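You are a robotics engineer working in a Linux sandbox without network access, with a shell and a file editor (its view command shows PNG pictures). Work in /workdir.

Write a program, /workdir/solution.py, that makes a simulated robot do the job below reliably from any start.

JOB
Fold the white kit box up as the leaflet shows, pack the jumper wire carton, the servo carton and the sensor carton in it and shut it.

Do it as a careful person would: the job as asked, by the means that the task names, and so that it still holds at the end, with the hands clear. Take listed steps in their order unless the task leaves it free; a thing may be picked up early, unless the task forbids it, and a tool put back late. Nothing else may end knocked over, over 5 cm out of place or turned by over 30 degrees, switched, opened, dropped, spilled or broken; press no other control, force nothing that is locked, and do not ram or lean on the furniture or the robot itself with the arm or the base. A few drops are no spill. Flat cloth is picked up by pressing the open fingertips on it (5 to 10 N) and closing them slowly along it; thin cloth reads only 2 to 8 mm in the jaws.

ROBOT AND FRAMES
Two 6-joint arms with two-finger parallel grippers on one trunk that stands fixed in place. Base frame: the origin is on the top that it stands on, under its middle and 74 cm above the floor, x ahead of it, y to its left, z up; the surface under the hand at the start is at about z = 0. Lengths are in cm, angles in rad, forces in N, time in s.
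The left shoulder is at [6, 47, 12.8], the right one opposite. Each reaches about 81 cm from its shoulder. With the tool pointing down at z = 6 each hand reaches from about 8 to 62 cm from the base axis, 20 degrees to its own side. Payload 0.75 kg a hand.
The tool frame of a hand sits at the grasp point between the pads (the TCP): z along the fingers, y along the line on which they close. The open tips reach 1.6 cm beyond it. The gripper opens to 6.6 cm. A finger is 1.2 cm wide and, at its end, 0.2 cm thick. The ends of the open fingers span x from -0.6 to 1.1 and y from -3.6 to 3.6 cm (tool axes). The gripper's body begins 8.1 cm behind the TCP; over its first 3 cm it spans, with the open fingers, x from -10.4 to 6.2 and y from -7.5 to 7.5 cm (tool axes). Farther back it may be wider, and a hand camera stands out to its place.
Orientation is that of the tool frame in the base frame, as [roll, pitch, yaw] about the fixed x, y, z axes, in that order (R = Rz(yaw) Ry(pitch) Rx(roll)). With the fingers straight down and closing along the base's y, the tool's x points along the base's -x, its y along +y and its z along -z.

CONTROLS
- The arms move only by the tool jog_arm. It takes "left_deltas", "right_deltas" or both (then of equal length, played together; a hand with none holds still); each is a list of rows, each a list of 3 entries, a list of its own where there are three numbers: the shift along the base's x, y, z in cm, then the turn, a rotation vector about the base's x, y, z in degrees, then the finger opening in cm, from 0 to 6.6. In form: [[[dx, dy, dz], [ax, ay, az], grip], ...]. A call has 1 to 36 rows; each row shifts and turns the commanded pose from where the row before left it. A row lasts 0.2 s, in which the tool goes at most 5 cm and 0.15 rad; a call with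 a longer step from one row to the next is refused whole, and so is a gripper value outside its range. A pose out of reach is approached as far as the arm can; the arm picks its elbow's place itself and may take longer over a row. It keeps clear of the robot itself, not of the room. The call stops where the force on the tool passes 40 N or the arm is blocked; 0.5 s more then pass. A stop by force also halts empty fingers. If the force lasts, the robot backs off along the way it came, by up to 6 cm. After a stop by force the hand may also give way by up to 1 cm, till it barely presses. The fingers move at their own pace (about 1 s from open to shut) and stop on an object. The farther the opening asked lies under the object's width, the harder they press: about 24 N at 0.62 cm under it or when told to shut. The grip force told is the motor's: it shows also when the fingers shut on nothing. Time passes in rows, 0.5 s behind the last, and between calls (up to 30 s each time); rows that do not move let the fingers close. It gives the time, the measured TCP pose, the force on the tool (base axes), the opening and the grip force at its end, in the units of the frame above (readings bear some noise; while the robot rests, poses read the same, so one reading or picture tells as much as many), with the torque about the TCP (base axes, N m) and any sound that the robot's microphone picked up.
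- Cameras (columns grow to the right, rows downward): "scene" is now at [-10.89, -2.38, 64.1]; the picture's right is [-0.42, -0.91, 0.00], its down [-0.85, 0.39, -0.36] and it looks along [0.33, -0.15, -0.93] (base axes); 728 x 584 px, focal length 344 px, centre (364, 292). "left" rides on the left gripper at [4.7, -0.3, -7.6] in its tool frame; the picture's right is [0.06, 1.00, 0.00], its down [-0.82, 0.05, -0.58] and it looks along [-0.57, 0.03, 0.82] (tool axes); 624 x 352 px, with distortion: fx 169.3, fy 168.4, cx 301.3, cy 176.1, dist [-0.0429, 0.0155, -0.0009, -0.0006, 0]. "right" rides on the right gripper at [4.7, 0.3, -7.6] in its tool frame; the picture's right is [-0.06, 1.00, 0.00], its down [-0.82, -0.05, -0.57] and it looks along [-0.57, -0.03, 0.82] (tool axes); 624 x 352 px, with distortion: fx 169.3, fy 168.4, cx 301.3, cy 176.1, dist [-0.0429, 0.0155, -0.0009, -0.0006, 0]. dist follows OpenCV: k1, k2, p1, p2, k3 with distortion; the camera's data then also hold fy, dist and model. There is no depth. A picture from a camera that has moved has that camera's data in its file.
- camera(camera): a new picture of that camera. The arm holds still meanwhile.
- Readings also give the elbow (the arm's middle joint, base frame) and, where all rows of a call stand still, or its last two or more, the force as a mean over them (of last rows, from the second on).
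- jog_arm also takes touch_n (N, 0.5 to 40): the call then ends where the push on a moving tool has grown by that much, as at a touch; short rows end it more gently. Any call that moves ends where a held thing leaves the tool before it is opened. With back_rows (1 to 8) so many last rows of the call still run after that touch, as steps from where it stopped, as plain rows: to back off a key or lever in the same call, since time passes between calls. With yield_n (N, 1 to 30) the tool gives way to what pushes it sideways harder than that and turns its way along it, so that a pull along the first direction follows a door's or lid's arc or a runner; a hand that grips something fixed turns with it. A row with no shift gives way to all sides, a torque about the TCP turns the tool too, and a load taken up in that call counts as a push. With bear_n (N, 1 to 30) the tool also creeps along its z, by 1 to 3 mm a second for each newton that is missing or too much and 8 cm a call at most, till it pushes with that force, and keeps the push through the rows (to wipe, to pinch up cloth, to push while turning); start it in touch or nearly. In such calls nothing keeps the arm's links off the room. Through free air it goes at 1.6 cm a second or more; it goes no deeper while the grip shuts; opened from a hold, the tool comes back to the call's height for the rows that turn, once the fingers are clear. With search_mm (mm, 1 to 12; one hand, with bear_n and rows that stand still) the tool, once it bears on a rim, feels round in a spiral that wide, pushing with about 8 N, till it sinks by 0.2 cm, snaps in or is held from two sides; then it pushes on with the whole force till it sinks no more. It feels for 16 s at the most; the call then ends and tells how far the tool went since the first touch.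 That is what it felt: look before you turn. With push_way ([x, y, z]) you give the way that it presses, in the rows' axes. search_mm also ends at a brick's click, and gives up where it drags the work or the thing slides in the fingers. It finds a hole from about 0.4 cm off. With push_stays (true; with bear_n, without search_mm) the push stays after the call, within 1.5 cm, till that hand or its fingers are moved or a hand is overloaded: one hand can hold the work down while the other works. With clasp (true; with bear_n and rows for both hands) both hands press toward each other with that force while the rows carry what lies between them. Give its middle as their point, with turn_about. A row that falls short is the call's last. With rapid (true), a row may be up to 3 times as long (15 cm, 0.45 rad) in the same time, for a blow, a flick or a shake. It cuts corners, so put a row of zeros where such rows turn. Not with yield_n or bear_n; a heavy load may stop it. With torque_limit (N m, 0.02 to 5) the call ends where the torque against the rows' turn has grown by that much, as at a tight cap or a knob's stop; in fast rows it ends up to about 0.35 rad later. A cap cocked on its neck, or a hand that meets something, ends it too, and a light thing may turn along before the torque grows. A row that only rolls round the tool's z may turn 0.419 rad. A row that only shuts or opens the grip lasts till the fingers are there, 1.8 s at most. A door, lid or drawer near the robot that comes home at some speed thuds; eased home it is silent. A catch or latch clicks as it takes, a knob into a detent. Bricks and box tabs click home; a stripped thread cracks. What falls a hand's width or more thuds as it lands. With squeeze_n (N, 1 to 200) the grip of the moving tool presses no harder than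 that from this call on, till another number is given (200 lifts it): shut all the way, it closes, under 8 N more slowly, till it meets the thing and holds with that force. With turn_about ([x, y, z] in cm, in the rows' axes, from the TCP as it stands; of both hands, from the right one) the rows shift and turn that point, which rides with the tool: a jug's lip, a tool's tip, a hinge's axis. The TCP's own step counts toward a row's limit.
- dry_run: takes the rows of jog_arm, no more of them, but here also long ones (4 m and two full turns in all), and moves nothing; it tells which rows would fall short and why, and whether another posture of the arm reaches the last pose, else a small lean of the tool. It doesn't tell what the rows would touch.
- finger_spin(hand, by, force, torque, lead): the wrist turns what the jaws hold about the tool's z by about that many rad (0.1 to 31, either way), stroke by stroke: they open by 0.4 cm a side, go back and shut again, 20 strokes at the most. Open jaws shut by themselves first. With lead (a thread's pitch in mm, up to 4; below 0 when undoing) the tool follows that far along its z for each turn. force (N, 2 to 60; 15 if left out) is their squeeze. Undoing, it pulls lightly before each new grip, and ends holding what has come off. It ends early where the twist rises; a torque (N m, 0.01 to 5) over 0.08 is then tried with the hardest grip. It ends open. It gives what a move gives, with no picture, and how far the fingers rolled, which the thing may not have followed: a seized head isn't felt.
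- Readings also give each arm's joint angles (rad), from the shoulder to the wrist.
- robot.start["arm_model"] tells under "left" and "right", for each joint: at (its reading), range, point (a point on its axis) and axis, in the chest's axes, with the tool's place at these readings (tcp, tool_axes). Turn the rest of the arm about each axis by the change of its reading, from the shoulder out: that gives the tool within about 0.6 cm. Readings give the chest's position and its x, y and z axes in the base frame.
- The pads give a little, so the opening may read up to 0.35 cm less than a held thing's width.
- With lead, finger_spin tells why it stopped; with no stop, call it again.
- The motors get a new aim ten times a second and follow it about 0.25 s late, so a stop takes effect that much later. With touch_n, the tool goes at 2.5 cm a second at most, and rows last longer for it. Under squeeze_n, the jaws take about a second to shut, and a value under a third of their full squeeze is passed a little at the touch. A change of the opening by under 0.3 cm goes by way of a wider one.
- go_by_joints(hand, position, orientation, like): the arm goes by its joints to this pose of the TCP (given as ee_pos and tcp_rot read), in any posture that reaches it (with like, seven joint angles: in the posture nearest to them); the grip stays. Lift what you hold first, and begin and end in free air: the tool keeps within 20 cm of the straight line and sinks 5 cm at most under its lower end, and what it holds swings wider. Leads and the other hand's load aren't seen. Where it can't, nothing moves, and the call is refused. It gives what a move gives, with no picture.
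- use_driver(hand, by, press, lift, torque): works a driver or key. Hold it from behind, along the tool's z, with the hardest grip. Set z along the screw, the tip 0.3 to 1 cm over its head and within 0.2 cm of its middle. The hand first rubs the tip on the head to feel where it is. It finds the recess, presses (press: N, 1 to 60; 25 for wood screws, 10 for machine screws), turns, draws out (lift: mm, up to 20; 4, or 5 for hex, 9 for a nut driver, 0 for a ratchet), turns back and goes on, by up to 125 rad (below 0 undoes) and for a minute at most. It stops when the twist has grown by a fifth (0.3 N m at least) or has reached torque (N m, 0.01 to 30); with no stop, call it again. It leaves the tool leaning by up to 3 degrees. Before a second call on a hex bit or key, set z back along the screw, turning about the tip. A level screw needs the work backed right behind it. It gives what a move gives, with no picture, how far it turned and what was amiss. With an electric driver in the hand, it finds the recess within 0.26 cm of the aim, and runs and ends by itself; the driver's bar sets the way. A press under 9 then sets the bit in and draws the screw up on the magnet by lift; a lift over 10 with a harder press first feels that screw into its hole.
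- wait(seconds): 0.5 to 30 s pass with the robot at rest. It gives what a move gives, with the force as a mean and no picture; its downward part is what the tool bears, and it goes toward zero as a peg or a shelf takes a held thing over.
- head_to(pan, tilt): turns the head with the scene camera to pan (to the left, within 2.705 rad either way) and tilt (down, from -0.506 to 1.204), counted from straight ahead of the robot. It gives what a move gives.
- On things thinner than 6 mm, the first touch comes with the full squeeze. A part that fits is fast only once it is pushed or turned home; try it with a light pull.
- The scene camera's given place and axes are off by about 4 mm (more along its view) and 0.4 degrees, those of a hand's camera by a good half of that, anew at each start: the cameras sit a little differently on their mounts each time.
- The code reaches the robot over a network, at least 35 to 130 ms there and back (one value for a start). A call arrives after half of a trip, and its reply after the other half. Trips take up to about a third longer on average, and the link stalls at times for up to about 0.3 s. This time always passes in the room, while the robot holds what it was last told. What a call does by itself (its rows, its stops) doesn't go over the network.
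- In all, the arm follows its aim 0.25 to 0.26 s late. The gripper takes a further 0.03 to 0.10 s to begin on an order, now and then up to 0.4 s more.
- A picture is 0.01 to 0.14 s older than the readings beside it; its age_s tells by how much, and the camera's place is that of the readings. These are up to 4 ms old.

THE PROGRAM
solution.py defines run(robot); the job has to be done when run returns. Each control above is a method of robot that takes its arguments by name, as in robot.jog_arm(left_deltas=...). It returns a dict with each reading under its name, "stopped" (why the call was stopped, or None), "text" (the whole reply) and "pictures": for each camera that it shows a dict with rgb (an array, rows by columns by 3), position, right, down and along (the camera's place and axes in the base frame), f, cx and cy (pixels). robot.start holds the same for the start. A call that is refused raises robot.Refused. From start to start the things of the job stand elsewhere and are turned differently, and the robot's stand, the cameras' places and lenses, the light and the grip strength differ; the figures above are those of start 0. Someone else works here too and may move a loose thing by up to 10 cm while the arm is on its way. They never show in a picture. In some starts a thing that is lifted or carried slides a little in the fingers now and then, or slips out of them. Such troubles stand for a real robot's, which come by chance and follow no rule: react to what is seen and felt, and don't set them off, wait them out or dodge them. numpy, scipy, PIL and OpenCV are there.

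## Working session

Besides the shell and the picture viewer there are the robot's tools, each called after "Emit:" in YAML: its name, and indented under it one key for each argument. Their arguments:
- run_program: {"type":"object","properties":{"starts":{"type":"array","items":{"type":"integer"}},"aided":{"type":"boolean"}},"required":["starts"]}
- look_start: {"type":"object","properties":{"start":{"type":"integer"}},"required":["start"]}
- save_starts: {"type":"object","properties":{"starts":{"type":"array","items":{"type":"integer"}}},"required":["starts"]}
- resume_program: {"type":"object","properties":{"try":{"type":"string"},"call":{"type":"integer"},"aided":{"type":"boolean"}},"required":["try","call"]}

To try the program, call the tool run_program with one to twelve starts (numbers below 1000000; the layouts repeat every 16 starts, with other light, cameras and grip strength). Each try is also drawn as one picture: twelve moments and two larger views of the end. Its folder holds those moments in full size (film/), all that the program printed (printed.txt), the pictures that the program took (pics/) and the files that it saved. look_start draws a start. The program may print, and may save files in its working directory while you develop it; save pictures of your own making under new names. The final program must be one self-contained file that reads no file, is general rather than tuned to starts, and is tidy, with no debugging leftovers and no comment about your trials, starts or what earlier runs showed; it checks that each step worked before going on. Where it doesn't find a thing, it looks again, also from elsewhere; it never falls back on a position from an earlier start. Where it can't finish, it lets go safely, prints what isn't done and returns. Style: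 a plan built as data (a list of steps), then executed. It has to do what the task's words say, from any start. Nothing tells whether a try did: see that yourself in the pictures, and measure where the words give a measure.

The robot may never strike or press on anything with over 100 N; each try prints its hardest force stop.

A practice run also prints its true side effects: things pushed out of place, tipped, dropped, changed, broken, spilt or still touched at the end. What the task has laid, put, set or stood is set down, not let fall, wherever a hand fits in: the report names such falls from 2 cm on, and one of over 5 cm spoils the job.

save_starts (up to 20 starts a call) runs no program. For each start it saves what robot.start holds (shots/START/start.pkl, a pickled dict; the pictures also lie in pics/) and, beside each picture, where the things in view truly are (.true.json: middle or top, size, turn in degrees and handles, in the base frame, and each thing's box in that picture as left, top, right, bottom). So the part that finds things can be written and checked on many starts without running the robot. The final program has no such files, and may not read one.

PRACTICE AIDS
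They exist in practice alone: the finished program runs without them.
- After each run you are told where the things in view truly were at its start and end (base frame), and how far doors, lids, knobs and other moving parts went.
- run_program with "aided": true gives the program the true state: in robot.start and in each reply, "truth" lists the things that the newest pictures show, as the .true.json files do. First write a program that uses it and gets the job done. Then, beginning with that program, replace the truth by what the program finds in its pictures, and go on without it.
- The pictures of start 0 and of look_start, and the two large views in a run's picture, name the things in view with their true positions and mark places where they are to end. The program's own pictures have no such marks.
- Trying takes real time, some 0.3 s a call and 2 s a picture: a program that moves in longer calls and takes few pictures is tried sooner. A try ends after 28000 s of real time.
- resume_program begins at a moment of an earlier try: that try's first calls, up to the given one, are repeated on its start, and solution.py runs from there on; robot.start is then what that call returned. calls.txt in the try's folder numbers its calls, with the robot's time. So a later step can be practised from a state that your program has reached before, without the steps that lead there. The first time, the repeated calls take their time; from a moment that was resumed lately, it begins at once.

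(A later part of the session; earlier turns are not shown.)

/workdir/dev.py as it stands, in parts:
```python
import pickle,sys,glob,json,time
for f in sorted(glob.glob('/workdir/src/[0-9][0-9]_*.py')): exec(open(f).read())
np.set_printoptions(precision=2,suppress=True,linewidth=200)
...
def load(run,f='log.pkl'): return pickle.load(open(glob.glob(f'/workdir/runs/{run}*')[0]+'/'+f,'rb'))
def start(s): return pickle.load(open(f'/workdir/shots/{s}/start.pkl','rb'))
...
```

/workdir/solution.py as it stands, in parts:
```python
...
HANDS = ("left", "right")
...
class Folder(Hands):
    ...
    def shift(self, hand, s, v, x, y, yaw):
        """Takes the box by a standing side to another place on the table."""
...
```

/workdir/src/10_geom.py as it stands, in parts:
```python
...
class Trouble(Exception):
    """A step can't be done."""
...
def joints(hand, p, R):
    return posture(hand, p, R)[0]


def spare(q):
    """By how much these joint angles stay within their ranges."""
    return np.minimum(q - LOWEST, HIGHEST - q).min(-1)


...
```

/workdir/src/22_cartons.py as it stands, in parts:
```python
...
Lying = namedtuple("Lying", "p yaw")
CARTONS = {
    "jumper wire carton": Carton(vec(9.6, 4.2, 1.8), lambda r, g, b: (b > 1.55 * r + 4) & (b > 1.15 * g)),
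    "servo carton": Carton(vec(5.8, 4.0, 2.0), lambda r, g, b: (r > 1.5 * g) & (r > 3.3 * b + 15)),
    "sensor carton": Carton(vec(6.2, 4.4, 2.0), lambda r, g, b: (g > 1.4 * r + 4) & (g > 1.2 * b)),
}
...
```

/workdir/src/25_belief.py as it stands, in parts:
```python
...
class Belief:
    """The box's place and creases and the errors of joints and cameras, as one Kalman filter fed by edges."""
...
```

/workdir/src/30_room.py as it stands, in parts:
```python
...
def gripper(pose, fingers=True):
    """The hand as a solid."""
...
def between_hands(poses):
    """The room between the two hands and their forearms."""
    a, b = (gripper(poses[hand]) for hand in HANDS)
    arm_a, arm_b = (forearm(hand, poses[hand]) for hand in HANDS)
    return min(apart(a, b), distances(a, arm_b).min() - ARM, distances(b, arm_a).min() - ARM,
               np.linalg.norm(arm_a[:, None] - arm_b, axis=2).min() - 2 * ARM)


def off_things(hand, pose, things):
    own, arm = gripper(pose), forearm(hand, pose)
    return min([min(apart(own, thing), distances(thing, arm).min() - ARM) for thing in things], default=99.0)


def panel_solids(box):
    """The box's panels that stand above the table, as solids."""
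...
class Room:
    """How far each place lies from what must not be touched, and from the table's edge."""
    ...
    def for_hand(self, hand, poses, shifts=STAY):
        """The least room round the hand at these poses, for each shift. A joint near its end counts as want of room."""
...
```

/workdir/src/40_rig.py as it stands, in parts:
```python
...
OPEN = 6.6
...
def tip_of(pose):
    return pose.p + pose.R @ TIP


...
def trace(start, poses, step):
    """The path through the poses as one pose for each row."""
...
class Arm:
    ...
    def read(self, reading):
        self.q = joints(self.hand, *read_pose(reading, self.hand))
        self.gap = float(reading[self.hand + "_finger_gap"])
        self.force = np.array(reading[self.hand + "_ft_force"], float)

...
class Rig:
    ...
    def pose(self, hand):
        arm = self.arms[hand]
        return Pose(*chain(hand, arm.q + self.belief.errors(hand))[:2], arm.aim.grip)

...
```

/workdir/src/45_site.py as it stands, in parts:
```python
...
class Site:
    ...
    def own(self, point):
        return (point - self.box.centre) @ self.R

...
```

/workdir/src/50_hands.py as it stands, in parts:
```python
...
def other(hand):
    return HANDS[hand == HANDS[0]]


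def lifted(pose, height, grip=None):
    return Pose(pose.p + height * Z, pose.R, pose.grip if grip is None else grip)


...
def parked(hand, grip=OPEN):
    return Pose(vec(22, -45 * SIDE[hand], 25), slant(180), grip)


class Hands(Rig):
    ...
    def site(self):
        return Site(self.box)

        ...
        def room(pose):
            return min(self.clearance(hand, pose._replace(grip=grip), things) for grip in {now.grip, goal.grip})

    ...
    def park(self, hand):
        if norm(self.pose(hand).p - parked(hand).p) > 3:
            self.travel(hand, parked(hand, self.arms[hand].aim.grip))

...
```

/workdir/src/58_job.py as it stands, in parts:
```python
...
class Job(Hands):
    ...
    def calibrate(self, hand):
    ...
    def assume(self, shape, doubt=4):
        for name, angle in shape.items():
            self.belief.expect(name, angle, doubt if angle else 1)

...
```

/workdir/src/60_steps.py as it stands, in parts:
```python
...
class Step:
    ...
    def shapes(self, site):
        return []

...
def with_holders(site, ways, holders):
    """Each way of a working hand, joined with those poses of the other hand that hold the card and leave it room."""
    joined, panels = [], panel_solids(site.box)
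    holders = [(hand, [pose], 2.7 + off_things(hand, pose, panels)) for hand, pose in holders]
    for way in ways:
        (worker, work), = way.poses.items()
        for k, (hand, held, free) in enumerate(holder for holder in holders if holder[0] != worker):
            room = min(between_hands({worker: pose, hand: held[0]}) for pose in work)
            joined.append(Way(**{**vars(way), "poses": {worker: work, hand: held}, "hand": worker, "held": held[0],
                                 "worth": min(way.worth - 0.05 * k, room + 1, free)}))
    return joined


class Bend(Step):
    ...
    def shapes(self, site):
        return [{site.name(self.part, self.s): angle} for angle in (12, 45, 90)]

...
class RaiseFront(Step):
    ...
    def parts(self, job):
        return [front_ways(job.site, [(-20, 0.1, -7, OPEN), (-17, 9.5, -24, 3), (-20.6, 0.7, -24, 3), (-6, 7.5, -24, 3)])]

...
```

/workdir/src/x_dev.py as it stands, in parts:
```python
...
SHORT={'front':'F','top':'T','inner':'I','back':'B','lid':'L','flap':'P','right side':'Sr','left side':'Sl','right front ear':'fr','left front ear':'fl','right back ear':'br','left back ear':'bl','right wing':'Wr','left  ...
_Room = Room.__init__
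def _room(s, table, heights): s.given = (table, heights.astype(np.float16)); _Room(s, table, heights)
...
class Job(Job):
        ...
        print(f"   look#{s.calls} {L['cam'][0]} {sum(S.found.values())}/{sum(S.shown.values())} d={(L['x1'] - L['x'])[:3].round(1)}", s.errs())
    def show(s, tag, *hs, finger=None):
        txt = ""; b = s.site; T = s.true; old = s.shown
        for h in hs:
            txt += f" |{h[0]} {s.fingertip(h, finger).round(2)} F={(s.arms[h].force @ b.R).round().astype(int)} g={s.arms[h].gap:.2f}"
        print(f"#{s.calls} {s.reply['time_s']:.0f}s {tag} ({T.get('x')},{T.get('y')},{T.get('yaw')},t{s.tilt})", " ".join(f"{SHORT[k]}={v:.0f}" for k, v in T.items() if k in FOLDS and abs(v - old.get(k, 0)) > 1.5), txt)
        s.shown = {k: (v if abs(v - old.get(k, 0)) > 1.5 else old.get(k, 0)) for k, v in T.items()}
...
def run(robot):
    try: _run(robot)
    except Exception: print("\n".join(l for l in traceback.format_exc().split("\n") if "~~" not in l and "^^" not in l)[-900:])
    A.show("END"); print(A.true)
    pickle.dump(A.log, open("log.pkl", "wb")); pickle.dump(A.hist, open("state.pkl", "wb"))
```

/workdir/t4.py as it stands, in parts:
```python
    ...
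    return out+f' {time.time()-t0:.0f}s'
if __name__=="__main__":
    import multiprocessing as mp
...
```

```bash
cd /workdir; cat > fake.py <<'EOF'
"""offline kinematic run of the whole plan: python3 fake.py [-v] layouts"""
import sys, glob, pickle, time, traceback
src = "".join(l for f in sorted(glob.glob('/workdir/src/[0-9][0-9]_*.py')) for l in open(f) if not l.endswith("# REAL\n"))
exec(compile(src, 'solution', 'exec'))
np.set_printoptions(precision=1, suppress=True, linewidth=200)
ROOMS = pickle.load(open('/workdir/rooms.pkl', 'rb')); V = '-v' in sys.argv
_print = print; OUT = []
def print(*a): OUT.append(" ".join(map(str, a)))
def find_carton(view, name, base=0): return A.cartons.get(name)
class Job(Job):
    things = {}; rows = 0; moved = 0; asides = 0
    def __init__(s, robot): super().__init__(robot); globals()['A'] = s
    def begin(s):
        c, yaw, L, table, H = s.robot.layout; s.room = Room(table, H); s.belief.x[:3] = c[0], c[1], yaw; s.cartons = {n: Lying(*l) for n, l in L.items()}
        for h in HANDS: s.move({h: [parked(h)]}); s.arms[h].known = True
        for h in HANDS: s.calibrate(h)
    def call(s, control, **a): return s.reply
    def look(s, cam): pass
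    def view(s, cam): pass
    def bear(s, *a): pass
    def has_card(s, h): return True
    def recognise(s, h, shapes): s.assume(shapes[1]); return 1
    def find_cartons(s, view, names):
        for n in names: s.packed[n] = 1
    def locate(s, shapes=()):
        for h in HANDS: s.park(h)
    def carry_box(s, *a): s.moved += 1; super().carry_box(*a)
    def put_aside(s, *a): s.asides += 1; super().put_aside(*a)
    def show(s, *a, **k):
        if a[0] == "shut": s.clicks += 1
    def say(s, *a):
        if V: print(*a)
    def rooms(s, tag, h, poses):
        o = other(h); print("   room", tag, h, "hands %.1f room %.1f spare %.2f low %.1f things %.1f" % (min(between_hands({h: p, o: s.pose(o)}) for p in poses), s.room.for_hand(h, poses)[0], min(spare(joints(h, p.p, p.R)) for p in poses), min(gripper(p).points[:, 2].min() for p in poses), min(off_things(h, p, panel_solids(s.box)) for p in poses)), "tip", s.site.own(tip_of(poses[-1])), [f.name + str(f.lineno) for f in traceback.extract_stack()[-5:-1]])
    def pick(s, hand, name, *a): s.width = CARTONS[name].size[1]; super().pick(hand, name, *a); 
    def set_down(s, *a): super().set_down(*a); s.width = 0
    width = 0
    def move(s, paths, step=3.0, push=None, lead=1.0, free=True, **o):
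        for h, p in paths.items():
            path = trace(s.pose(h), list(p), step); s.rows += len(path) + 3
            if min(spare(joints(h, q.p, q.R)) for q in path) < -0.03: raise Trouble("reach " + str([f.name + str(f.lineno) for f in traceback.extract_stack()[-5:-1]]))
            a = s.arms[h]; a.q = joints(h, path[-1].p, path[-1].R); a.aim = path[-1]; a.gap = max(s.width, path[-1].grip)
            a.push = np.zeros(3) if not push else np.reshape(push[h], (-1, 3))[-1]
Belief.touch = lambda *a: None
SPARE_TRIES = 0
class Bot:
    class Refused(Exception): pass
def sim(k):
    OUT.clear(); r = Bot(); r.start = pickle.load(open(f'/workdir/shots/{k}/start.pkl', 'rb')); r.layout = ROOMS[k]; t0 = time.time()
    try: run(r)
    except Exception: print(traceback.format_exc()[-700:])
    return f"-- {k}: {A.moved} moves {A.asides} asides {A.rows / 5:.0f}s cpu {time.time() - t0:.0f}s " + "\n".join(o[:230] for o in OUT)
if __name__ == "__main__":
    import multiprocessing as mp
    for o in mp.Pool(2).imap(sim, [int(a) for a in sys.argv[1:] if a != '-v'] or range(16)): _print(o, flush=True)
EOF
export OMP_NUM_THREADS=1 OPENBLAS_NUM_THREADS=1; timeout 500 python3 fake.py 13 4
```

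```text
-- 13: 2 moves 0 asides 299s cpu 28s    room work left hands 1.7 room -1.6 spare -0.13 low 3.1 things -0.3 tip [ 7.2 -4.8  3.1] ['run2068', 'attempt2053', 'do1759', 'stroke1159']
Trouble with the far front ear or the near front ear: the left hand has no room for its work.
Not done: the near front ear, the front wall, the inner wall, the jumper wire carton, the servo carton, the sensor carton, the far wing, the near wing, the flap, the lid.
-- 4: 3 moves 0 asides 302s cpu 30s    room work right hands 1.7 room -1.4 spare -0.12 low 3.1 things -0.3 tip [ 7.2 -4.8  3.1] ['run2068', 'attempt2053', 'do1759', 'stroke1159']
Trouble with the far front ear or the near front ear: the right hand has no room for its work.
Not done: the near front ear, the front wall, the inner wall, the jumper wire carton, the servo carton, the sensor carton, the far wing, the near wing, the flap, the lid.
```

```bash
cd /workdir; cat > sub.py <<'EOF'
import glob
def sub(f,a,b,n=1):
    f=glob.glob(f'/workdir/src/{f}*')[0]; s=open(f).read(); assert s.count(a)==n,(f,a,s.count(a)); open(f,'w').write(s.replace(a,b))
EOF
python3 - <<'EOF'
from sub import sub
sub('30','''        for q, _, _ in arms:
            least = np.min([least, 1 + 20 * spare(q), 1.1 + q[:, 2]], 0)
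''','''        for (q, _, _), (before, _, _) in zip(arms, arms[:1] + arms):
            least = np.min([least, 1 + 20 * spare(q), 1.1 + q[:, 2], 20 * (math.pi - np.abs(q - before).max(1))], 0)
''')
sub('30','"""The least room round the hand at these poses, for each shift. A joint near its end counts as want of room."""','''"""The least room round the hand on its way through the poses, for each shift. A joint near its end, or one
        that has to go the long way round, counts as want of room."""''')
EOF
export OMP_NUM_THREADS=1 OPENBLAS_NUM_THREADS=1; timeout 570 python3 fake.py
```

```text
-- 0: 6 moves 2 asides 759s cpu 56s    room work right hands 17.6 room -0.5 spare -0.07 low 6.2 things 5.3 tip [ 5.2 22.5  6.7] ['attempt2054', 'do1712', 'lift1200', 'stroke1160']
Trouble with the far wing or the near wing: the right hand has no room for its work.
The box is folded, packed and shut.
-- 1: 8 moves 1 asides 775s cpu 51s The box is folded, packed and shut.
-- 2: 7 moves 1 asides 731s cpu 53s The box is folded, packed and shut.
-- 3: 10 moves 2 asides 823s cpu 59s The box is folded, packed and shut.
-- 4: 10 moves 0 asides 779s cpu 54s The box is folded, packed and shut.
-- 5: 5 moves 0 asides 697s cpu 41s The box is folded, packed and shut.
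-- 6: 5 moves 0 asides 720s cpu 48s The box is folded, packed and shut.
-- 7: 4 moves 1 asides 683s cpu 41s The box is folded, packed and shut.
-- 8: 10 moves 0 asides 781s cpu 61s The box is folded, packed and shut.
-- 9: 5 moves 1 asides 344s cpu 34s Trouble with the near front ear: there is no room for the near front ear.
Not done: the near front ear, the front wall, the inner wall, the jumper wire carton, the servo carton, the sensor carton, the far wing, the near wing, the flap, the lid.
-- 10: 4 moves 0 asides 363s cpu 29s    room work left hands 2.6 room -3.1 spare -0.20 low 0.2 things 2.1 tip [-0.  -8.6  8.3] ['attempt2054', 'do1819', 'scoop1588', 'stroke1160']
Trouble with the front wall: the left hand has no room for its work.
Not done: the front wall, the inner wall, the jumper wire carton, the servo carton, the sensor carton, the far wing, the near wing, the flap, the lid.
-- 11: 3 moves 0 asides 681s cpu 39s The box is folded, packed and shut.
-- 12: 5 moves 0 asides 673s cpu 43s The box is folded, packed and shut.
-- 13: 8 moves 0 asides 735s cpu 49s The box is folded, packed and shut.
-- 14: 9 moves 0 asides 745s cpu 48s The box is folded, packed and shut.
-- 15: 7 moves 1 asides 444s cpu 37s    room work right hands 2.6 room -3.1 spare -0.20 low 0.2 things 2.1 tip [-0.  -8.6  8.3] ['attempt2054', 'do1819', 'scoop1588', 'stroke1160']
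Trouble with the front wall: the right hand has no room for its work.
Not done: the front wall, the inner wall, the jumper wire carton, the servo carton, the sensor carton, the far wing, the near wing, the flap, the lid.
```

```bash
cd /workdir; python3 - <<'EOF'
from sub import sub
sub('60','[(-20, 0.1, -7, OPEN), (-17, 9.5, -24, 3), (-20.6, 0.7, -24, 3), (-6, 7.5, -24, 3)])]','[(-20, 0.1, -7, OPEN), (-11, 9, -7, OPEN), (-17, 9.5, -24, 3),\n                                      (-20.6, 0.7, -24, 3), (-6, 11, -24, 3)])]')
sub('60','holders = [(hand, [pose], 2.7','holders = [(hand, [pose, lifted(pose, 6)], 2.7')
sub('x_dev','''    def show(s, tag, *hs, finger=None):
''','''    troubles = 0
    def show(s, tag, *hs, finger=None):
        if tag == "trouble":
            s.troubles += 1
            if s.troubles > MAXT: s.show("last trouble", *hs); raise RuntimeError("enough")
''')
sub('x_dev','_Room = Room','MAXT = 2\n_Room = Room')
EOF
./mk
```

```text
(no output)
```

Emit:
run_program:
  starts: [13,4,7,11]
  aided: true

```text
start 13: the program ran to its end; ended at 521 s after 218 calls; force stops 2, the hardest at 40 N; side effects: pack box front is still touched; pack box right back ear is still touched; picture: runs/068_start13/film.png
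truly, at the start (base frame, cm): white kit box middle [18.2, 14.4, 0.2], turned -1.0 degrees; jumper wire carton middle [11.3, -16.4, 0.9], turned -61.0 degrees; white kit box inside top [18.2, 14.6, 0.3], turned -1.0 degrees; servo carton middle [1.3, -18.0, 1.0], turned -139.0 degrees; sensor carton middle [31.7, -15.8, 1.0], turned 161.0 degrees; box leaflet middle [48.7, 17.8, 13.3], turned -70.0 degrees; white kit box right side middle [29.9, 14.3, 0.2], turned to 0.0 degrees (shut 90.0, open 0.0); white kit box right front ear middle [29.8, 3.0, 0.2], turned to -0.0 degrees (shut 90.0, open 0.0); white kit box inner wall middle [18.0, -2.5, 0.2], turned to -0.0 degrees (shut 90.0, open 0.0); white kit box right back ear middle [30.1, 25.5, 0.2], turned to 0.0 degrees (shut 90.0, open 0.0); white kit box front wall middle [18.1, 3.2, 0.2], turned to -0.0 degrees (shut 90.0, open 0.0); white kit box wall top middle [18.0, 0.3, 0.2], turned to -0.0 degrees (shut 90.0, open 0.0); white kit box back wall middle [18.4, 25.7, 0.2], turned to -0.0 degrees (shut 90.0, open 0.0); label printer power button middle [48.1, -40.2, 8.3], slid to -0.0 (shut 0.0, open 0.2); white kit box right lid wing middle [29.2, 36.6, 0.2], turned to 0.0 degrees (shut 90.0, open 0.0); white kit box left side middle [6.5, 14.6, 0.2], turned to 0.0 degrees (shut 90.0, open 0.0)
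truly, at the end (base frame, cm): white kit box middle [16.6, 20.5, 0.2], turned -3.0 degrees; jumper wire carton middle [11.3, -16.4, 0.9], turned -61.0 degrees; white kit box inside top [16.6, 20.6, 0.3], turned -3.0 degrees; servo carton middle [1.3, -18.0, 1.0], turned -139.0 degrees; sensor carton middle [31.7, -15.8, 1.0], turned 161.0 degrees; white kit box right back ear middle [28.2, 31.1, 1.9], turned to -4.4 degrees (shut 90.0, open 0.0); white kit box front wall middle [16.1, 9.2, 0.2], turned to -0.1 degrees (shut 90.0, open 0.0); white kit box wall top middle [16.0, 6.3, 0.1], turned to 0.4 degrees (shut 90.0, open 0.0); white kit box inner wall middle [15.8, 3.5, 0.2], turned to -0.0 degrees (shut 90.0, open 0.0); white kit box left front ear middle [5.2, 10.3, 2.7], turned to -37.2 degrees (shut 90.0, open 0.0); white kit box right side middle [27.5, 19.9, 2.0], turned to 46.7 degrees (shut 90.0, open 0.0); white kit box right lid wing middle [28.3, 42.2, 0.2], turned to 0.2 degrees (shut 90.0, open 0.0); white kit box back wall middle [17.1, 31.7, 0.2], turned to 0.0 degrees (shut 90.0, open 0.0); white kit box left side middle [7.5, 20.9, 2.7], turned to 89.3 degrees (shut 90.0, open 0.0); white kit box right front ear middle [27.2, 8.7, 1.9], turned to -4.3 degrees (shut 90.0, open 0.0); white kit box lid middle [17.6, 42.4, 0.2], turned to -0.0 degrees (shut 90.0, open 0.0)
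truly, parts that move: white kit box right side turns from 90 (shut) to 0 (open) degrees: 0 at the start, 0 to 146.1 on the way, 46.7 at the end; white kit box right front ear turns from 90 (shut) to 0 (open) degrees: -0 at the start, -27.7 to -0 on the way, -4.3 at the end; white kit box inner wall turns from 90 (shut) to 0 (open) degrees: -0 at the start, -0 to -0 on the way, -0 at the end; white kit box right back ear turns from 90 (shut) to 0 (open) degrees: 0 at the start, -27.7 to 0.2 on the way, -4.4 at the end; white kit box front wall turns from 90 (shut) to 0 (open) degrees: -0 at the start, -0.1 to 0.9 on the way, -0.1 at the end; white kit box wall top turns from 90 (shut) to 0 (open) degrees: -0 at the start, -0 to 0.4 on the way, 0.4 at the end; white kit box back wall turns from 90 (shut) to 0 (open) degrees: -0 at the start, -1.2 to 0.4 on the way, 0 at the end; label printer power button slides from 0 (shut) to 2 (open) mm: -0 at the start, -0 to -0 on the way, -0 at the end

start 4: the program ran to its end; ended at 3 s after 2 calls; force stops 0; side effects: none; picture: runs/068_start4/film.png
truly, at the start (base frame, cm): white kit box middle [11.0, -17.4, 0.2], turned 172.0 degrees; jumper wire carton middle [14.4, 15.8, 0.9], turned -82.0 degrees; white kit box inside top [11.0, -17.6, 0.3], turned 172.0 degrees; servo carton middle [23.2, 10.0, 1.0], turned -98.0 degrees; sensor carton middle [0.9, 11.0, 1.0], turned 93.0 degrees; white kit box left side middle [22.6, -19.1, 0.2], turned to 0.0 degrees (shut 90.0, open 0.0); white kit box left front ear middle [24.2, -7.9, 0.2], turned to -0.0 degrees (shut 90.0, open 0.0); white kit box left back ear middle [21.0, -30.1, 0.2], turned to 0.0 degrees (shut 90.0, open 0.0); white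 kit box inner wall middle [13.4, -0.6, 0.2], turned to -0.0 degrees (shut 90.0, open 0.0); white kit box front wall middle [12.6, -6.3, 0.2], turned to -0.0 degrees (shut 90.0, open 0.0); white kit box wall top middle [13.0, -3.4, 0.2], turned to -0.0 degrees (shut 90.0, open 0.0); white kit box back wall middle [9.4, -28.5, 0.2], turned to -0.0 degrees (shut 90.0, open 0.0); white kit box left lid wing middle [18.4, -40.9, 0.2], turned to 0.0 degrees (shut 90.0, open 0.0); white kit box lid middle [7.9, -39.1, 0.2], turned to 0.0 degrees (shut 90.0, open 0.0); white kit box right side middle [-0.6, -15.7, 0.2], turned to 0.0 degrees (shut 90.0, open 0.0); white kit box right front ear middle [1.0, -4.6, 0.2], turned to -0.0 degrees (shut 90.0, open 0.0)
truly, at the end (base frame, cm): white kit box middle [11.0, -17.4, 0.2], turned 172.0 degrees; jumper wire carton middle [14.4, 15.8, 0.9], turned -82.0 degrees; white kit box inside top [11.0, -17.6, 0.3], turned 172.0 degrees; servo carton middle [23.2, 10.0, 1.0], turned -98.0 degrees; sensor carton middle [0.9, 11.0, 1.0], turned 93.0 degrees; white kit box left side middle [22.6, -19.1, 0.2], turned to 0.0 degrees (shut 90.0, open 0.0); white kit box left front ear middle [24.2, -7.9, 0.2], turned to -0.0 degrees (shut 90.0, open 0.0); white kit box left back ear middle [21.0, -30.1, 0.2], turned to 0.0 degrees (shut 90.0, open 0.0); white kit box front wall middle [12.6, -6.3, 0.2], turned to -0.0 degrees (shut 90.0, open 0.0); white kit box inner wall middle [13.4, -0.6, 0.2], turned to -0.0 degrees (shut 90.0, open 0.0); white kit box wall top middle [13.0, -3.4, 0.2], turned to -0.0 degrees (shut 90.0, open 0.0); white kit box back wall middle [9.4, -28.5, 0.2], turned to -0.0 degrees (shut 90.0, open 0.0);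 white kit box left lid wing middle [18.4, -40.9, 0.2], turned to 0.0 degrees (shut 90.0, open 0.0); white kit box lid middle [7.9, -39.1, 0.2], turned to 0.0 degrees (shut 90.0, open 0.0); white kit box right side middle [-0.6, -15.7, 0.2], turned to 0.0 degrees (shut 90.0, open 0.0); white kit box right front ear middle [1.0, -4.6, 0.2], turned to -0.0 degrees (shut 90.0, open 0.0)
truly, parts that move: white kit box left side turns from 90 (shut) to 0 (open) degrees: 0 at the start, 0 to 0 on the way, 0 at the end; white kit box left front ear turns from 90 (shut) to 0 (open) degrees: -0 at the start, -0 to -0 on the way, -0 at the end; white kit box left back ear turns from 90 (shut) to 0 (open) degrees: 0 at the start, 0 to 0 on the way, 0 at the end; white kit box inner wall turns from 90 (shut) to 0 (open) degrees: -0 at the start, -0 to -0 on the way, -0 at the end; white kit box front wall turns from 90 (shut) to 0 (open) degrees: -0 at the start, -0 to -0 on the way, -0 at the end; white kit box wall top turns from 90 (shut) to 0 (open) degrees: -0 at the start, -0 to -0 on the way, -0 at the end; white kit box back wall turns from 90 (shut) to 0 (open) degrees: -0 at the start, -0 to -0 on the way, -0 at the end; white kit box left lid wing turns from 90 (shut) to 0 (open) degrees: 0 at the start, 0 to 0 on the way, 0 at the end

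start 7: the program ran to its end; ended at 405 s after 154 calls; force stops 1, the hardest at 63 N; side effects: pack box front is still touched; picture: runs/068_start7/film.png
truly, at the start (base frame, cm): white kit box middle [17.9, 11.6, 0.2], turned 4.0 degrees; jumper wire carton middle [17.7, -15.2, 0.9], turned -75.0 degrees; white kit box inside top [17.9, 11.8, 0.3], turned 4.0 degrees; servo carton middle [28.2, -17.9, 1.0], turned 138.0 degrees; sensor carton middle [1.0, -11.7, 1.0], turned 171.0 degrees; white kit box right side middle [29.6, 12.4, 0.2], turned to 0.0 degrees (shut 90.0, open 0.0); box leaflet middle [52.1, 13.6, 13.3], turned -103.0 degrees; white kit box right front ear middle [30.4, 1.2, 0.2], turned to -0.0 degrees (shut 90.0, open 0.0); white kit box right back ear middle [28.9, 23.5, 0.2], turned to 0.0 degrees (shut 90.0, open 0.0); white kit box front wall middle [18.7, 0.4, 0.2], turned to -0.0 degrees (shut 90.0, open 0.0); white kit box wall top middle [18.9, -2.5, 0.2], turned to -0.0 degrees (shut 90.0, open 0.0); white kit box inner wall middle [19.1, -5.3, 0.2], turned to -0.0 degrees (shut 90.0, open 0.0); white kit box back wall middle [17.2, 22.8, 0.2], turned to -0.0 degrees (shut 90.0, open 0.0); white kit box right lid wing middle [27.1, 34.5, 0.2], turned to 0.0 degrees (shut 90.0, open 0.0); white kit box left side middle [6.2, 10.8, 0.2], turned to 0.0 degrees (shut 90.0, open 0.0); white kit box left front ear middle [7.0, -0.4, 0.2], turned to -0.0 degrees (shut 90.0, open 0.0)
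truly, at the end (base frame, cm): white kit box middle [22.2, 12.2, 0.2], turned -3.0 degrees; jumper wire carton middle [40.8, -49.9, 0.9], turned -75.0 degrees; white kit box inside top [22.2, 12.4, 0.3], turned -3.0 degrees; servo carton middle [28.2, -17.9, 1.0], turned 138.0 degrees; sensor carton middle [1.0, -11.7, 1.0], turned 171.0 degrees; white kit box left back ear middle [12.1, 23.8, 2.4], turned to -17.0 degrees (shut 90.0, open 0.0); white kit box front wall middle [21.6, 1.0, 0.1], turned to -0.1 degrees (shut 90.0, open 0.0); white kit box wall top middle [21.5, -1.9, 0.2], turned to 0.8 degrees (shut 90.0, open 0.0); white kit box inner wall middle [21.3, -4.7, 0.2], turned to -0.0 degrees (shut 90.0, open 0.0); white kit box right front ear middle [32.4, 0.9, 2.7], turned to -32.8 degrees (shut 90.0, open 0.0); white kit box back wall middle [22.7, 23.4, 0.2], turned to -0.0 degrees (shut 90.0, open 0.0); white kit box left lid wing middle [12.6, 35.0, 0.2], turned to 0.1 degrees (shut 90.0, open 0.0); white kit box left side middle [12.4, 12.7, 2.6], turned to 75.7 degrees (shut 90.0, open 0.0); white kit box lid middle [23.3, 34.1, 0.2], turned to 0.0 degrees (shut 90.0, open 0.0); white kit box left front ear middle [11.0, 1.6, 2.4], turned to -17.6 degrees (shut 90.0, open 0.0); white kit box right side middle [31.3, 11.7, 2.7], turned to 89.1 degrees (shut 90.0, open 0.0)
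truly, parts that move: white kit box right side turns from 90 (shut) to 0 (open) degrees: 0 at the start, 0 to 155.3 on the way, 89.1 at the end; white kit box right front ear turns from 90 (shut) to 0 (open) degrees: -0 at the start, -60.6 to -0 on the way, -32.8 at the end; white kit box right back ear turns from 90 (shut) to 0 (open) degrees: 0 at the start, -60.5 to 151.7 on the way, 90.7 at the end; white kit box front wall turns from 90 (shut) to 0 (open) degrees: -0 at the start, -0.9 to 0.4 on the way, -0.1 at the end; white kit box wall top turns from 90 (shut) to 0 (open) degrees: -0 at the start, -0 to 0.8 on the way, 0.8 at the end; white kit box inner wall turns from 90 (shut) to 0 (open) degrees: -0 at the start, -0 to -0 on the way, -0 at the end; white kit box back wall turns from 90 (shut) to 0 (open) degrees: -0 at the start, -0.8 to 0.5 on the way, -0 at the end; white kit box right lid wing turns from 90 (shut) to 0 (open) degrees: 0 at the start, 0 to 0.1 on the way, 0.1 at the end

start 11: the program ran to its end; ended at 3 s after 2 calls; force stops 0; side effects: none; picture: runs/068_start11/film.png
truly, at the start (base frame, cm): white kit box middle [21.5, -9.0, 0.2], turned 169.0 degrees; jumper wire carton middle [17.0, 19.0, 0.9], turned 63.0 degrees; white kit box inside top [21.5, -9.2, 0.3], turned 169.0 degrees; servo carton middle [33.4, 22.4, 1.0], turned -151.0 degrees; sensor carton middle [0.1, 13.8, 1.0], turned 147.0 degrees; white kit box left side middle [33.0, -11.2, 0.2], turned to 0.0 degrees (shut 90.0, open 0.0); white kit box left front ear middle [35.1, -0.2, 0.2], turned to -0.0 degrees (shut 90.0, open 0.0); white kit box left back ear middle [30.9, -22.2, 0.2], turned to 0.0 degrees (shut 90.0, open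 0.0); white kit box front wall middle [23.6, 2.0, 0.2], turned to -0.0 degrees (shut 90.0, open 0.0); white kit box wall top middle [24.2, 4.8, 0.2], turned to -0.0 degrees (shut 90.0, open 0.0); white kit box back wall middle [19.4, -20.0, 0.2], turned to -0.0 degrees (shut 90.0, open 0.0); white kit box inner wall middle [24.7, 7.6, 0.2], turned to -0.0 degrees (shut 90.0, open 0.0); white kit box right side middle [10.0, -6.8, 0.2], turned to 0.0 degrees (shut 90.0, open 0.0); white kit box left lid wing middle [27.8, -32.9, 0.2], turned to 0.0 degrees (shut 90.0, open 0.0); white kit box right front ear middle [12.2, 4.3, 0.2], turned to -0.0 degrees (shut 90.0, open 0.0); white kit box lid middle [17.4, -30.5, 0.2], turned to 0.0 degrees (shut 90.0, open 0.0)
truly, at the end (base frame, cm): white kit box middle [21.5, -9.0, 0.2], turned 169.0 degrees; jumper wire carton middle [17.0, 19.0, 0.9], turned 63.0 degrees; white kit box inside top [21.5, -9.2, 0.3], turned 169.0 degrees; servo carton middle [33.4, 22.4, 1.0], turned -151.0 degrees; sensor carton middle [0.1, 13.8, 1.0], turned 147.0 degrees; white kit box left side middle [33.0, -11.2, 0.2], turned to 0.0 degrees (shut 90.0, open 0.0); white kit box left front ear middle [35.1, -0.2, 0.2], turned to -0.0 degrees (shut 90.0, open 0.0); white kit box left back ear middle [30.9, -22.2, 0.2], turned to 0.0 degrees (shut 90.0, open 0.0); white kit box front wall middle [23.6, 2.0, 0.2], turned to -0.0 degrees (shut 90.0, open 0.0); white kit box wall top middle [24.2, 4.8, 0.2], turned to -0.0 degrees (shut 90.0, open 0.0); white kit box back wall middle [19.4, -20.0, 0.2], turned to -0.0 degrees (shut 90.0, open 0.0); white kit box inner wall middle [24.7, 7.6, 0.2], turned to -0.0 degrees (shut 90.0, open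 0.0); white kit box right side middle [10.0, -6.8, 0.2], turned to 0.0 degrees (shut 90.0, open 0.0); white kit box left lid wing middle [27.8, -32.9, 0.2], turned to 0.0 degrees (shut 90.0, open 0.0); white kit box right front ear middle [12.2, 4.3, 0.2], turned to -0.0 degrees (shut 90.0, open 0.0); white kit box lid middle [17.4, -30.5, 0.2], turned to 0.0 degrees (shut 90.0, open 0.0)
truly, parts that move: white kit box left side turns from 90 (shut) to 0 (open) degrees: 0 at the start, 0 to 0 on the way, 0 at the end; white kit box left front ear turns from 90 (shut) to 0 (open) degrees: -0 at the start, -0 to -0 on the way, -0 at the end; white kit box left back ear turns from 90 (shut) to 0 (open) degrees: 0 at the start, 0 to 0 on the way, 0 at the end; white kit box front wall turns from 90 (shut) to 0 (open) degrees: -0 at the start, -0 to -0 on the way, -0 at the end; white kit box wall top turns from 90 (shut) to 0 (open) degrees: -0 at the start, -0 to -0 on the way, -0 at the end; white kit box back wall turns from 90 (shut) to 0 (open) degrees: -0 at the start, -0 to -0 on the way, -0 at the end; white kit box inner wall turns from 90 (shut) to 0 (open) degrees: -0 at the start, -0 to -0 on the way, -0 at the end; white kit box right side turns from 90 (shut) to 0 (open) degrees: 0 at the start, 0 to 0 on the way, 0 at the end
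```

```bash
cd /workdir; cat > last <<'EOF'
#!/bin/bash
# ./last [start] [grep -v pattern]
n=${RUN:-$(ls /workdir/runs | tail -1 | cut -c1-3)}
for d in /workdir/runs/${n}_start${1:-*}; do echo "== $d"; cut -c1-${W:-170} $d/out.txt | grep -Ev "${2:-^XXX}" | tail -${T:-200}; done
EOF
./last 4; ./last 13
```

```text
== /workdir/runs/068_start4
Giving up: the left hand can't reach where it has to go.
Not done: the far side, the near side, the far back ear, the near back ear, the far front ear, the near front ear, the front wall, the inner wall, the jumper wire carton,
#2 3s END (11.0,-17.4,172.0,t0)  
{'x': 11.0, 'y': -17.4, 'yaw': 172.0, 'left side': 0.0, 'left front ear': -0.0, 'left back ear': 0.0, 'inner': -0.0, 'front': -0.0, 'top': -0.0, 'back': -0.0, 'left wing'
== /workdir/runs/068_start13
   find 0.68 18.0 13.5 0
   look#8 l 151/221 d=[ 0.1  0.1 -0.1] err(0.17,-0.66,0.1) 
   look#10 l 161/252 d=[-0.2  0.1  0.1] err(0.02,-0.52,0.2) 
   look#12 l 160/285 d=[ 0. -0. -0.] err(0.05,-0.53,0.1) 
   look#15 r 202/229 d=[ 0.1 -0.   0.1] err(0.11,-0.54,0.2) 
   look#17 r 174/345 d=[0.2 0.2 0.2] err(0.27,-0.34,0.4) 
   look#19 r 192/384 d=[-0.   0.  -0.1] err(0.25,-0.30,0.3) 
#20 41s begun (18.2,14.4,-1.0,t0)  
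plan the far side room 1.8 move [-6. -4.  0.] legs [4]
   look#22 l 72/198 d=[-0.1  0.1  0. ] err(0.20,-0.23,0.3) 
#24 52s carried (13.9,10.6,-2.0,t0)   |l [-3.82 -0.22  0.44] F=[ 0 12 12] g=0.00
   find 0.63 14.0 10.6 -4
   look#27 s 300/403 d=[ 1.5  0.3 -1.6] err(0.20,-0.22,-0.2) 
#27 58s located (13.8,10.6,-2.0,t0)  
plan the far side room 1.7 move [0. 0. 0.] legs []
== the far side [{'worth': 2.4, 'hinge': array([ 9.15, -4.  ,  0.15]), 'yaw': -90, 'along': -0.6, 'lean': 26, 'hand': 'right'}]
   look#29 l 71/185 d=[0. 0. 0.] err(0.21,-0.21,-0.2) 
   look#33 r 129/290 d=[ 0.  -0.   0.1] err(0.24,0.09,-0.1) 
   touch [ 0.47 -0.09 -0.14]
#36 76s pressed 1 (13.5,10.4,-2.0,t0)   |r [13.86 -3.7  -0.  ] F=[17 13 -1] g=6.58 |l [-5.62 -3.76  0.59] F=[-4  3 16] g=0.00
#41 86s shape 0 [-0.8] (13.3,10.2,-3.0,t0)  
   look#44 r 64/288 d=[-0.1 -0.   0.2] err(0.68,0.16,1.1) 
   touch [ 0.54 -0.02 -0.12]
#46 92s pressed 0 (13.3,10.2,-3.0,t0)   |r [13.71 -3.52 -0.  ] F=[ 5 -8 -5] g=6.58 |l [-5.83 -3.76  0.61] F=[-5  3 15] g=0.00
#51 102s shape 0 [-0.72] (13.2,10.1,-4.0,t0)  
   look#54 r 68/289 d=[ 0.   0.  -0.3] err(0.83,0.28,1.8) 
   touch [ 0.66 -0.2  -0.15]
#56 108s pressed 0 (13.2,10.1,-4.0,t0)   |r [13.57 -3.62 -0.04] F=[17 27  4] g=6.57 |l [-5.94 -3.9   0.62] F=[-4  1 15] g=0.00
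#61 117s shape 0 [-0.73] (13.2,9.9,-5.0,t0)  
   look#64 r 34/289 d=[-0.1 -0.1  0. ] err(0.72,0.41,2.8) 
   touch [ 0.48 -0.14 -0.17]
#66 123s pressed 0 (13.2,9.9,-5.0,t0)   |r [13.6  -3.69 -0.03] F=[17 26  2] g=6.59 |l [-5.95 -3.85  0.62] F=[-5  0 16] g=0.00
#71 132s shape 0 [0.16] (13.1,9.7,-7.0,t0) Sr=50 
   look#74 r 32/290 d=[ 0.  -0.  -0.2] err(0.83,0.57,4.7) Sr-21
   touch [ 0.55 -0.12 -0.18]
#76 138s pressed 0 (13.2,9.7,-7.0,t0) Sr=21  |r [13.12 -3.58 -0.02] F=[14 25  2] g=6.59 |l [-6.02 -3.85  0.57] F=[-5  1 15] g=0.00
#81 148s shape 1 [0.35] (13.2,9.7,-7.0,t0) Sr=55 
#82 150s over 139.7 (13.2,9.7,-7.0,t0) Sr=134  |r [ 6.31 -3.96  2.55] F=[10 12  7] g=3.01
#83 151s over 141.3 (13.2,9.7,-7.0,t0) Sr=136 fr=-3 br=-3  |r [ 6.25 -3.95  2.48] F=[12 14  9] g=3.01
#84 152s over 141.9 (13.2,9.7,-7.0,t0) fr=-5 br=-5  |r [ 6.22 -3.95  2.44] F=[9 6 9] g=3.02
#85 153s over 143.2 (13.2,9.7,-7.0,t0) Sr=138 fr=-7 br=-7  |r [ 6.15 -3.94  2.4 ] F=[ 4 -9  6] g=3.06
   find 0.57 13.9 9.8 -5
#92 200s shape 0 [-0.5  -0.71] (13.3,9.9,-7.0,t0) Sr=87 fr=-13 br=-13 
   look#92 s 277/450 d=[-0.4 -0.6 -4.1] err(0.23,-0.19,0.6) Sr+4 fr-27 br-27
#92 200s located (13.3,9.9,-7.0,t0)  
plan the near side room 2.0 move [ 2. 10.  0.] legs [6]
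   look#94 l 106/282 d=[-0.   0.  -0.1] err(0.22,-0.18,0.5) Sr+4 fr-27 br-27
#95 212s pinched (13.2,10.0,-7.0,t0) Sr=89  |l [9.07 0.07 2.87] F=[ 2 -5  8] g=0.22
#96 215s carried (15.2,19.7,-6.0,t0)   |l [ 9.96 10.11  2.82] F=[  8 -10  -1] g=0.22
   find 0.61 15.5 19.7 -6
   look#99 s 282/454 d=[-0.  -0.3  0.4] err(0.21,-0.25,-0.0) Sr+4 fr-28 br-27
#99 221s located (15.3,19.7,-6.0,t0) Sr=87 
plan the near side room 1.8 move [0. 0. 0.] legs []
== the near side [{'worth': np.float64(2.251100713157974), 'hinge': array([-9.15,  0.  ,  0.15]), 'yaw': 90, 'along': 0.6, 'lean': 26, 'hand': 'left'}]
   look#101 r 39/228 d=[-0.  0. -0.] err(0.21,-0.24,-0.1) Sr+4 fr-28 br-27
   look#105 l 104/195 d=[0. 0. 0.] err(0.22,-0.41,-0.1) Sr+4 fr-28 br-27
   touch [-0.26  0.11 -0.18]
#108 240s pressed 1 (15.7,19.8,-6.0,t0)   |l [-13.78  -0.    -0.  ] F=[-12 -10  -1] g=6.60 |r [ 6.06 -0.18  0.62] F=[ 2  2 16] g=0.00
   ! 241.6 ['stopped in row 7 (right hand): the force on the tool passed its limit at 40 N (the readings are from after the']
Trouble with the near side: a move was stopped (stopped in row 7 (right hand): the force on the tool passed its limit at 40 N (the readings are from after the stop); the 
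#109 242s trouble (16.1,19.8,-7.0,t0)   |l [-9.87 -0.13  2.42] F=[ 0 -1  7] g=6.59 |r [ 6.31 -0.18  0.67] F=[-2 -5 -1] g=0.00
   find 0.62 16.5 19.5 -6
#118 260s shape 0 [ 0.   -0.12] (16.1,19.8,-7.0,t0)  
   look#118 s 286/454 d=[ 0.8  0.1 -0.5] err(0.25,-0.21,0.4) Sr+4 fr-28 br-27
#118 260s located (16.1,19.8,-7.0,t0)  
plan the near side room 1.4 move [0. 0. 0.] legs []
== the near side [{'worth': np.float64(2.256981798313296), 'hinge': array([-9.15,  0.  ,  0.15]), 'yaw': 90, 'along': 0.6, 'lean': 26, 'hand': 'left'}]
   look#120 r 38/231 d=[-0. -0. -0.] err(0.24,-0.21,0.4) Sr+4 fr-28 br-27
   look#124 l 106/196 d=[0. 0. 0.] err(0.15,-0.50,0.4) Sr+4 fr-28 br-27
   touch [-0.54  0.23 -0.16]
#128 280s pressed 2 (16.5,20.0,-6.0,t0)   |l [-13.84  -0.04  -0.01] F=[-15   6  11] g=6.62 |r [ 5.93 -0.12  0.6 ] F=[ 2  2 16] g=0.00
#133 289s shape 0 [-0.68] (16.9,20.0,-7.0,t0)  
   look#136 l 32/197 d=[ 0.   0.1 -0.1] err(-0.53,-0.33,0.4) Sr+4 fr-28 br-27
   touch [-0.59  0.17 -0.16]
#138 295s pressed 0 (16.9,20.0,-7.0,t0)   |l [-13.59  -0.07  -0.01] F=[-1  7  2] g=6.61 |r [ 6.26 -0.21  0.6 ] F=[ 2  0 18] g=0.00
#143 304s shape 0 [-0.67] (17.0,20.0,-7.0,t0) Sl=4 
   look#146 l 34/195 d=[0.  0.  0.1] err(-0.63,-0.29,0.5) Sr+4 fr-28 br-27 Sl-4
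   touch [-0.62  0.17 -0.16]
#148 310s pressed 0 (16.9,20.0,-7.0,t0)   |l [-13.79  -0.08  -0.  ] F=[-6 10  8] g=6.61 |r [ 6.28 -0.26  0.6 ] F=[ 3 -1 16] g=0.00
   ! 313.6 ['stopped in row 3 (right hand): the force on the tool passed its limit at 40 N (the readings are from after the']
Trouble with the near side: a move was stopped (stopped in row 3 (right hand): the force on the tool passed its limit at 40 N (the readings are from after the stop); the 
#150 314s trouble (17.0,20.0,-7.0,t0) Sl=16  |l [-9.03 -0.02  4.37] F=[-2  0  4] g=6.58 |r [ 6.25 -0.21  0.65] F=[-2 -7  2] g=0.00
   find 0.58 17.4 19.7 -7
#159 332s shape 2 [0.07 0.36] (17.0,20.0,-7.0,t0)  
   look#159 s 189/446 d=[ 0.2  0.2 -1.6] err(-0.47,-0.10,-1.1) Sr+4 fr-27 br-27 Sl+19
#159 332s located (17.0,20.0,-7.0,t0)  
plan the near side room 1.8 move [0. 0. 7.] legs [2]
   look#161 l 52/275 d=[ 0.  0. -0.] err(-0.45,-0.10,-1.1) Sr+4 fr-27 br-26 Sl+19
#162 342s pinched (16.2,20.2,-8.0,t0) Sr=89  |l [8.99 0.29 2.84] F=[-1  0  8] g=0.19
#163 343s carried (16.2,20.2,-2.0,t0)   |l [8.94 1.17 2.82] F=[ 8 -9 -1] g=0.19
   find 0.52 16.5 19.9 -1
   look#166 s 212/440 d=[-0.1  0.  -0.5] err(0.25,-0.26,0.4) Sr+4 fr-27 br-26 Sl+19
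#166 349s located (16.2,20.2,-2.0,t0) Sr=87 
plan the near side room 1.8 move [0. 0. 0.] legs []
== the near side [{'worth': np.float64(2.2631996538481873), 'hinge': array([-9.15,  0.  ,  0.15]), 'yaw': 90, 'along': 0.6, 'lean': 26, 'hand': 'left'}]
   look#168 r 11/224 d=[-0. -0. -0.] err(0.25,-0.26,0.4) Sr+4 fr-27 br-26 Sl+19
#173 367s shape 0 [-0.87] (16.3,20.5,-2.0,t0)  
   look#176 l 92/196 d=[0.1 0.  0. ] err(0.21,-0.56,0.4) Sr+4 fr-27 br-26 Sl-15
   touch [-0.51  0.24 -0.17]
#178 373s pressed 0 (16.3,20.5,-2.0,t0)   |l [-13.96   0.    -0.01] F=[-3  5  0] g=6.60 |r [ 5.5  -0.06  0.6 ] F=[ 1 -1 18] g=0.00
#183 382s shape 1 [0.64] (16.3,20.5,-2.0,t0) Sl=68 
#184 385s over 141.9 (16.4,20.5,-2.0,t0) Sl=144 bl=-16 fl=-17  |l [-6.06 -0.06  2.58] F=[-13   9  24] g=2.98
#185 386s over 145.6 (16.4,20.5,-2.0,t0) Sl=148 bl=-30 fl=-30  |l [-5.91 -0.06  2.36] F=[-11   8  19] g=3.04
#186 387s over 148.0 (16.4,20.5,-2.0,t0) Sl=150 bl=-41 fl=-41  |l [-5.8  -0.05  2.24] F=[-10   1  19] g=3.04
#187 388s over 150.3 (16.4,20.5,-2.0,t0) Sl=153 bl=-50 fl=-50  |l [-5.74 -0.04  2.1 ] F=[-7  0 14] g=3.04
   find 0.58 16.5 20.4 -2
#193 432s shape 0 [-0.87 -0.85] (16.4,20.3,-2.0,t0) Sl=94 bl=-37 fl=-37 
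   look#193 s 352/515 d=[ 0.2  0.2 -0.6] err(0.27,-0.21,-0.2) Sr+4 fr-27 br-26
#193 432s located (16.4,20.3,-2.0,t0)  
plan the near back ear room 2.0 move [0. 0. 0.] legs []
== the near back ear [{'worth': 2.5, 'flip': 1, 'hand': 'left'}]
   look#195 r 22/383 d=[ 0. -0.  0.] err(0.28,-0.21,-0.2) Sr+4 fr-27 br-26
   look#198 l 136/427 d=[0. 0. 0.] err(0.18,-0.49,-0.2) Sr+4 fr-27 br-26
   look#200 l 143/427 d=[0. 0. 0.] err(0.18,-0.48,-0.1) Sr+4 fr-27 br-26
#201 451s pinched (16.5,20.6,-2.0,t0) Sl=91  |l [-11.68  11.89   2.88] F=[-2  2  6] g=0.19
#204 481s top (16.4,20.5,-1.0,t1) Sl=89 bl=151  |l [-7.28  4.68  3.02] F=[-1  6  1] g=0.18
   find 0.61 16.7 20.1 -2
#210 501s shape 0 [-0.6  0. ] (16.4,20.3,-1.0,t0) bl=90 
   look#210 s 334/502 d=[0.  0.  0.6] err(0.30,-0.18,-0.6) Sr+4 fr-27 br-26
#210 501s located (16.4,20.3,-1.0,t0)  
plan the far back ear room 1.6 move [0. 0. 0.] legs []
== the far back ear [{'worth': 2.5, 'flip': 1, 'hand': 'left'}]
   look#212 r 17/335 d=[0. 0. 0.] err(0.30,-0.18,-0.5) Sr+4 fr-27 br-26
   look#215 l 83/396 d=[-0.  0.  0.] err(0.17,-0.36,-0.5) Sr+4 fr-27 br-26
   look#217 l 75/395 d=[-0.  0.  0.] err(0.16,-0.35,-0.5) Sr+4 fr-27 br-26
#218 520s pinched (16.6,20.5,-3.0,t0) Sr=47 fr=-4 br=-4  |l [11.81 11.42  2.95] F=[0 0 4] g=0.02
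Trouble with the far back ear or the far front ear or the near front ear: the fingers have missed the card.
#218 520s last trouble (16.6,20.5,-3.0,t0)   |l [11.81 11.42  2.95] F=[0 0 4] g=0.02 |r [ -3.05 -11.58   0.43] F=[ 0 -2 16] g=0.00
Traceback (most recent call last):
  File "solution.py", line 2055, in attempt
    step.do(job, *ways)
  File "solution.py", line 1758, in do
    job.pinch(hand, pose(start, 3.4))
  File "solution.py", line 1191, in pinch
    raise Trouble("the fingers have missed the card")
<run_path>.Trouble: the fingers have missed the card

During handling of the above exception, another exception occurred:

Traceback (most recent call last):
  File "solution.py", line 2162, in run
    try: _run(robot)
  File "solution.py", line 2070, in run
    attempt(job, undone(job, group))
  File "solution.py", line 2058, in attempt
    job.show("trouble", *HANDS)  # DEV
  File "solution.py", line 2152, in show
    if s.troubles > MAXT: s.show("last trouble", *hs); raise RuntimeError("enough")
RuntimeError: enough

#218 520s END (16.6,20.5,-3.0,t0)  
{'x': 16.6, 'y': 20.5, 'yaw': -3.0, 'right side': 46.7, 'right front ear': -4.3, 'inner': -0.0, 'right back ear': -4.4, 'front': -0.1, 'top': 0.4, 'back': 0.0, 'right win
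```

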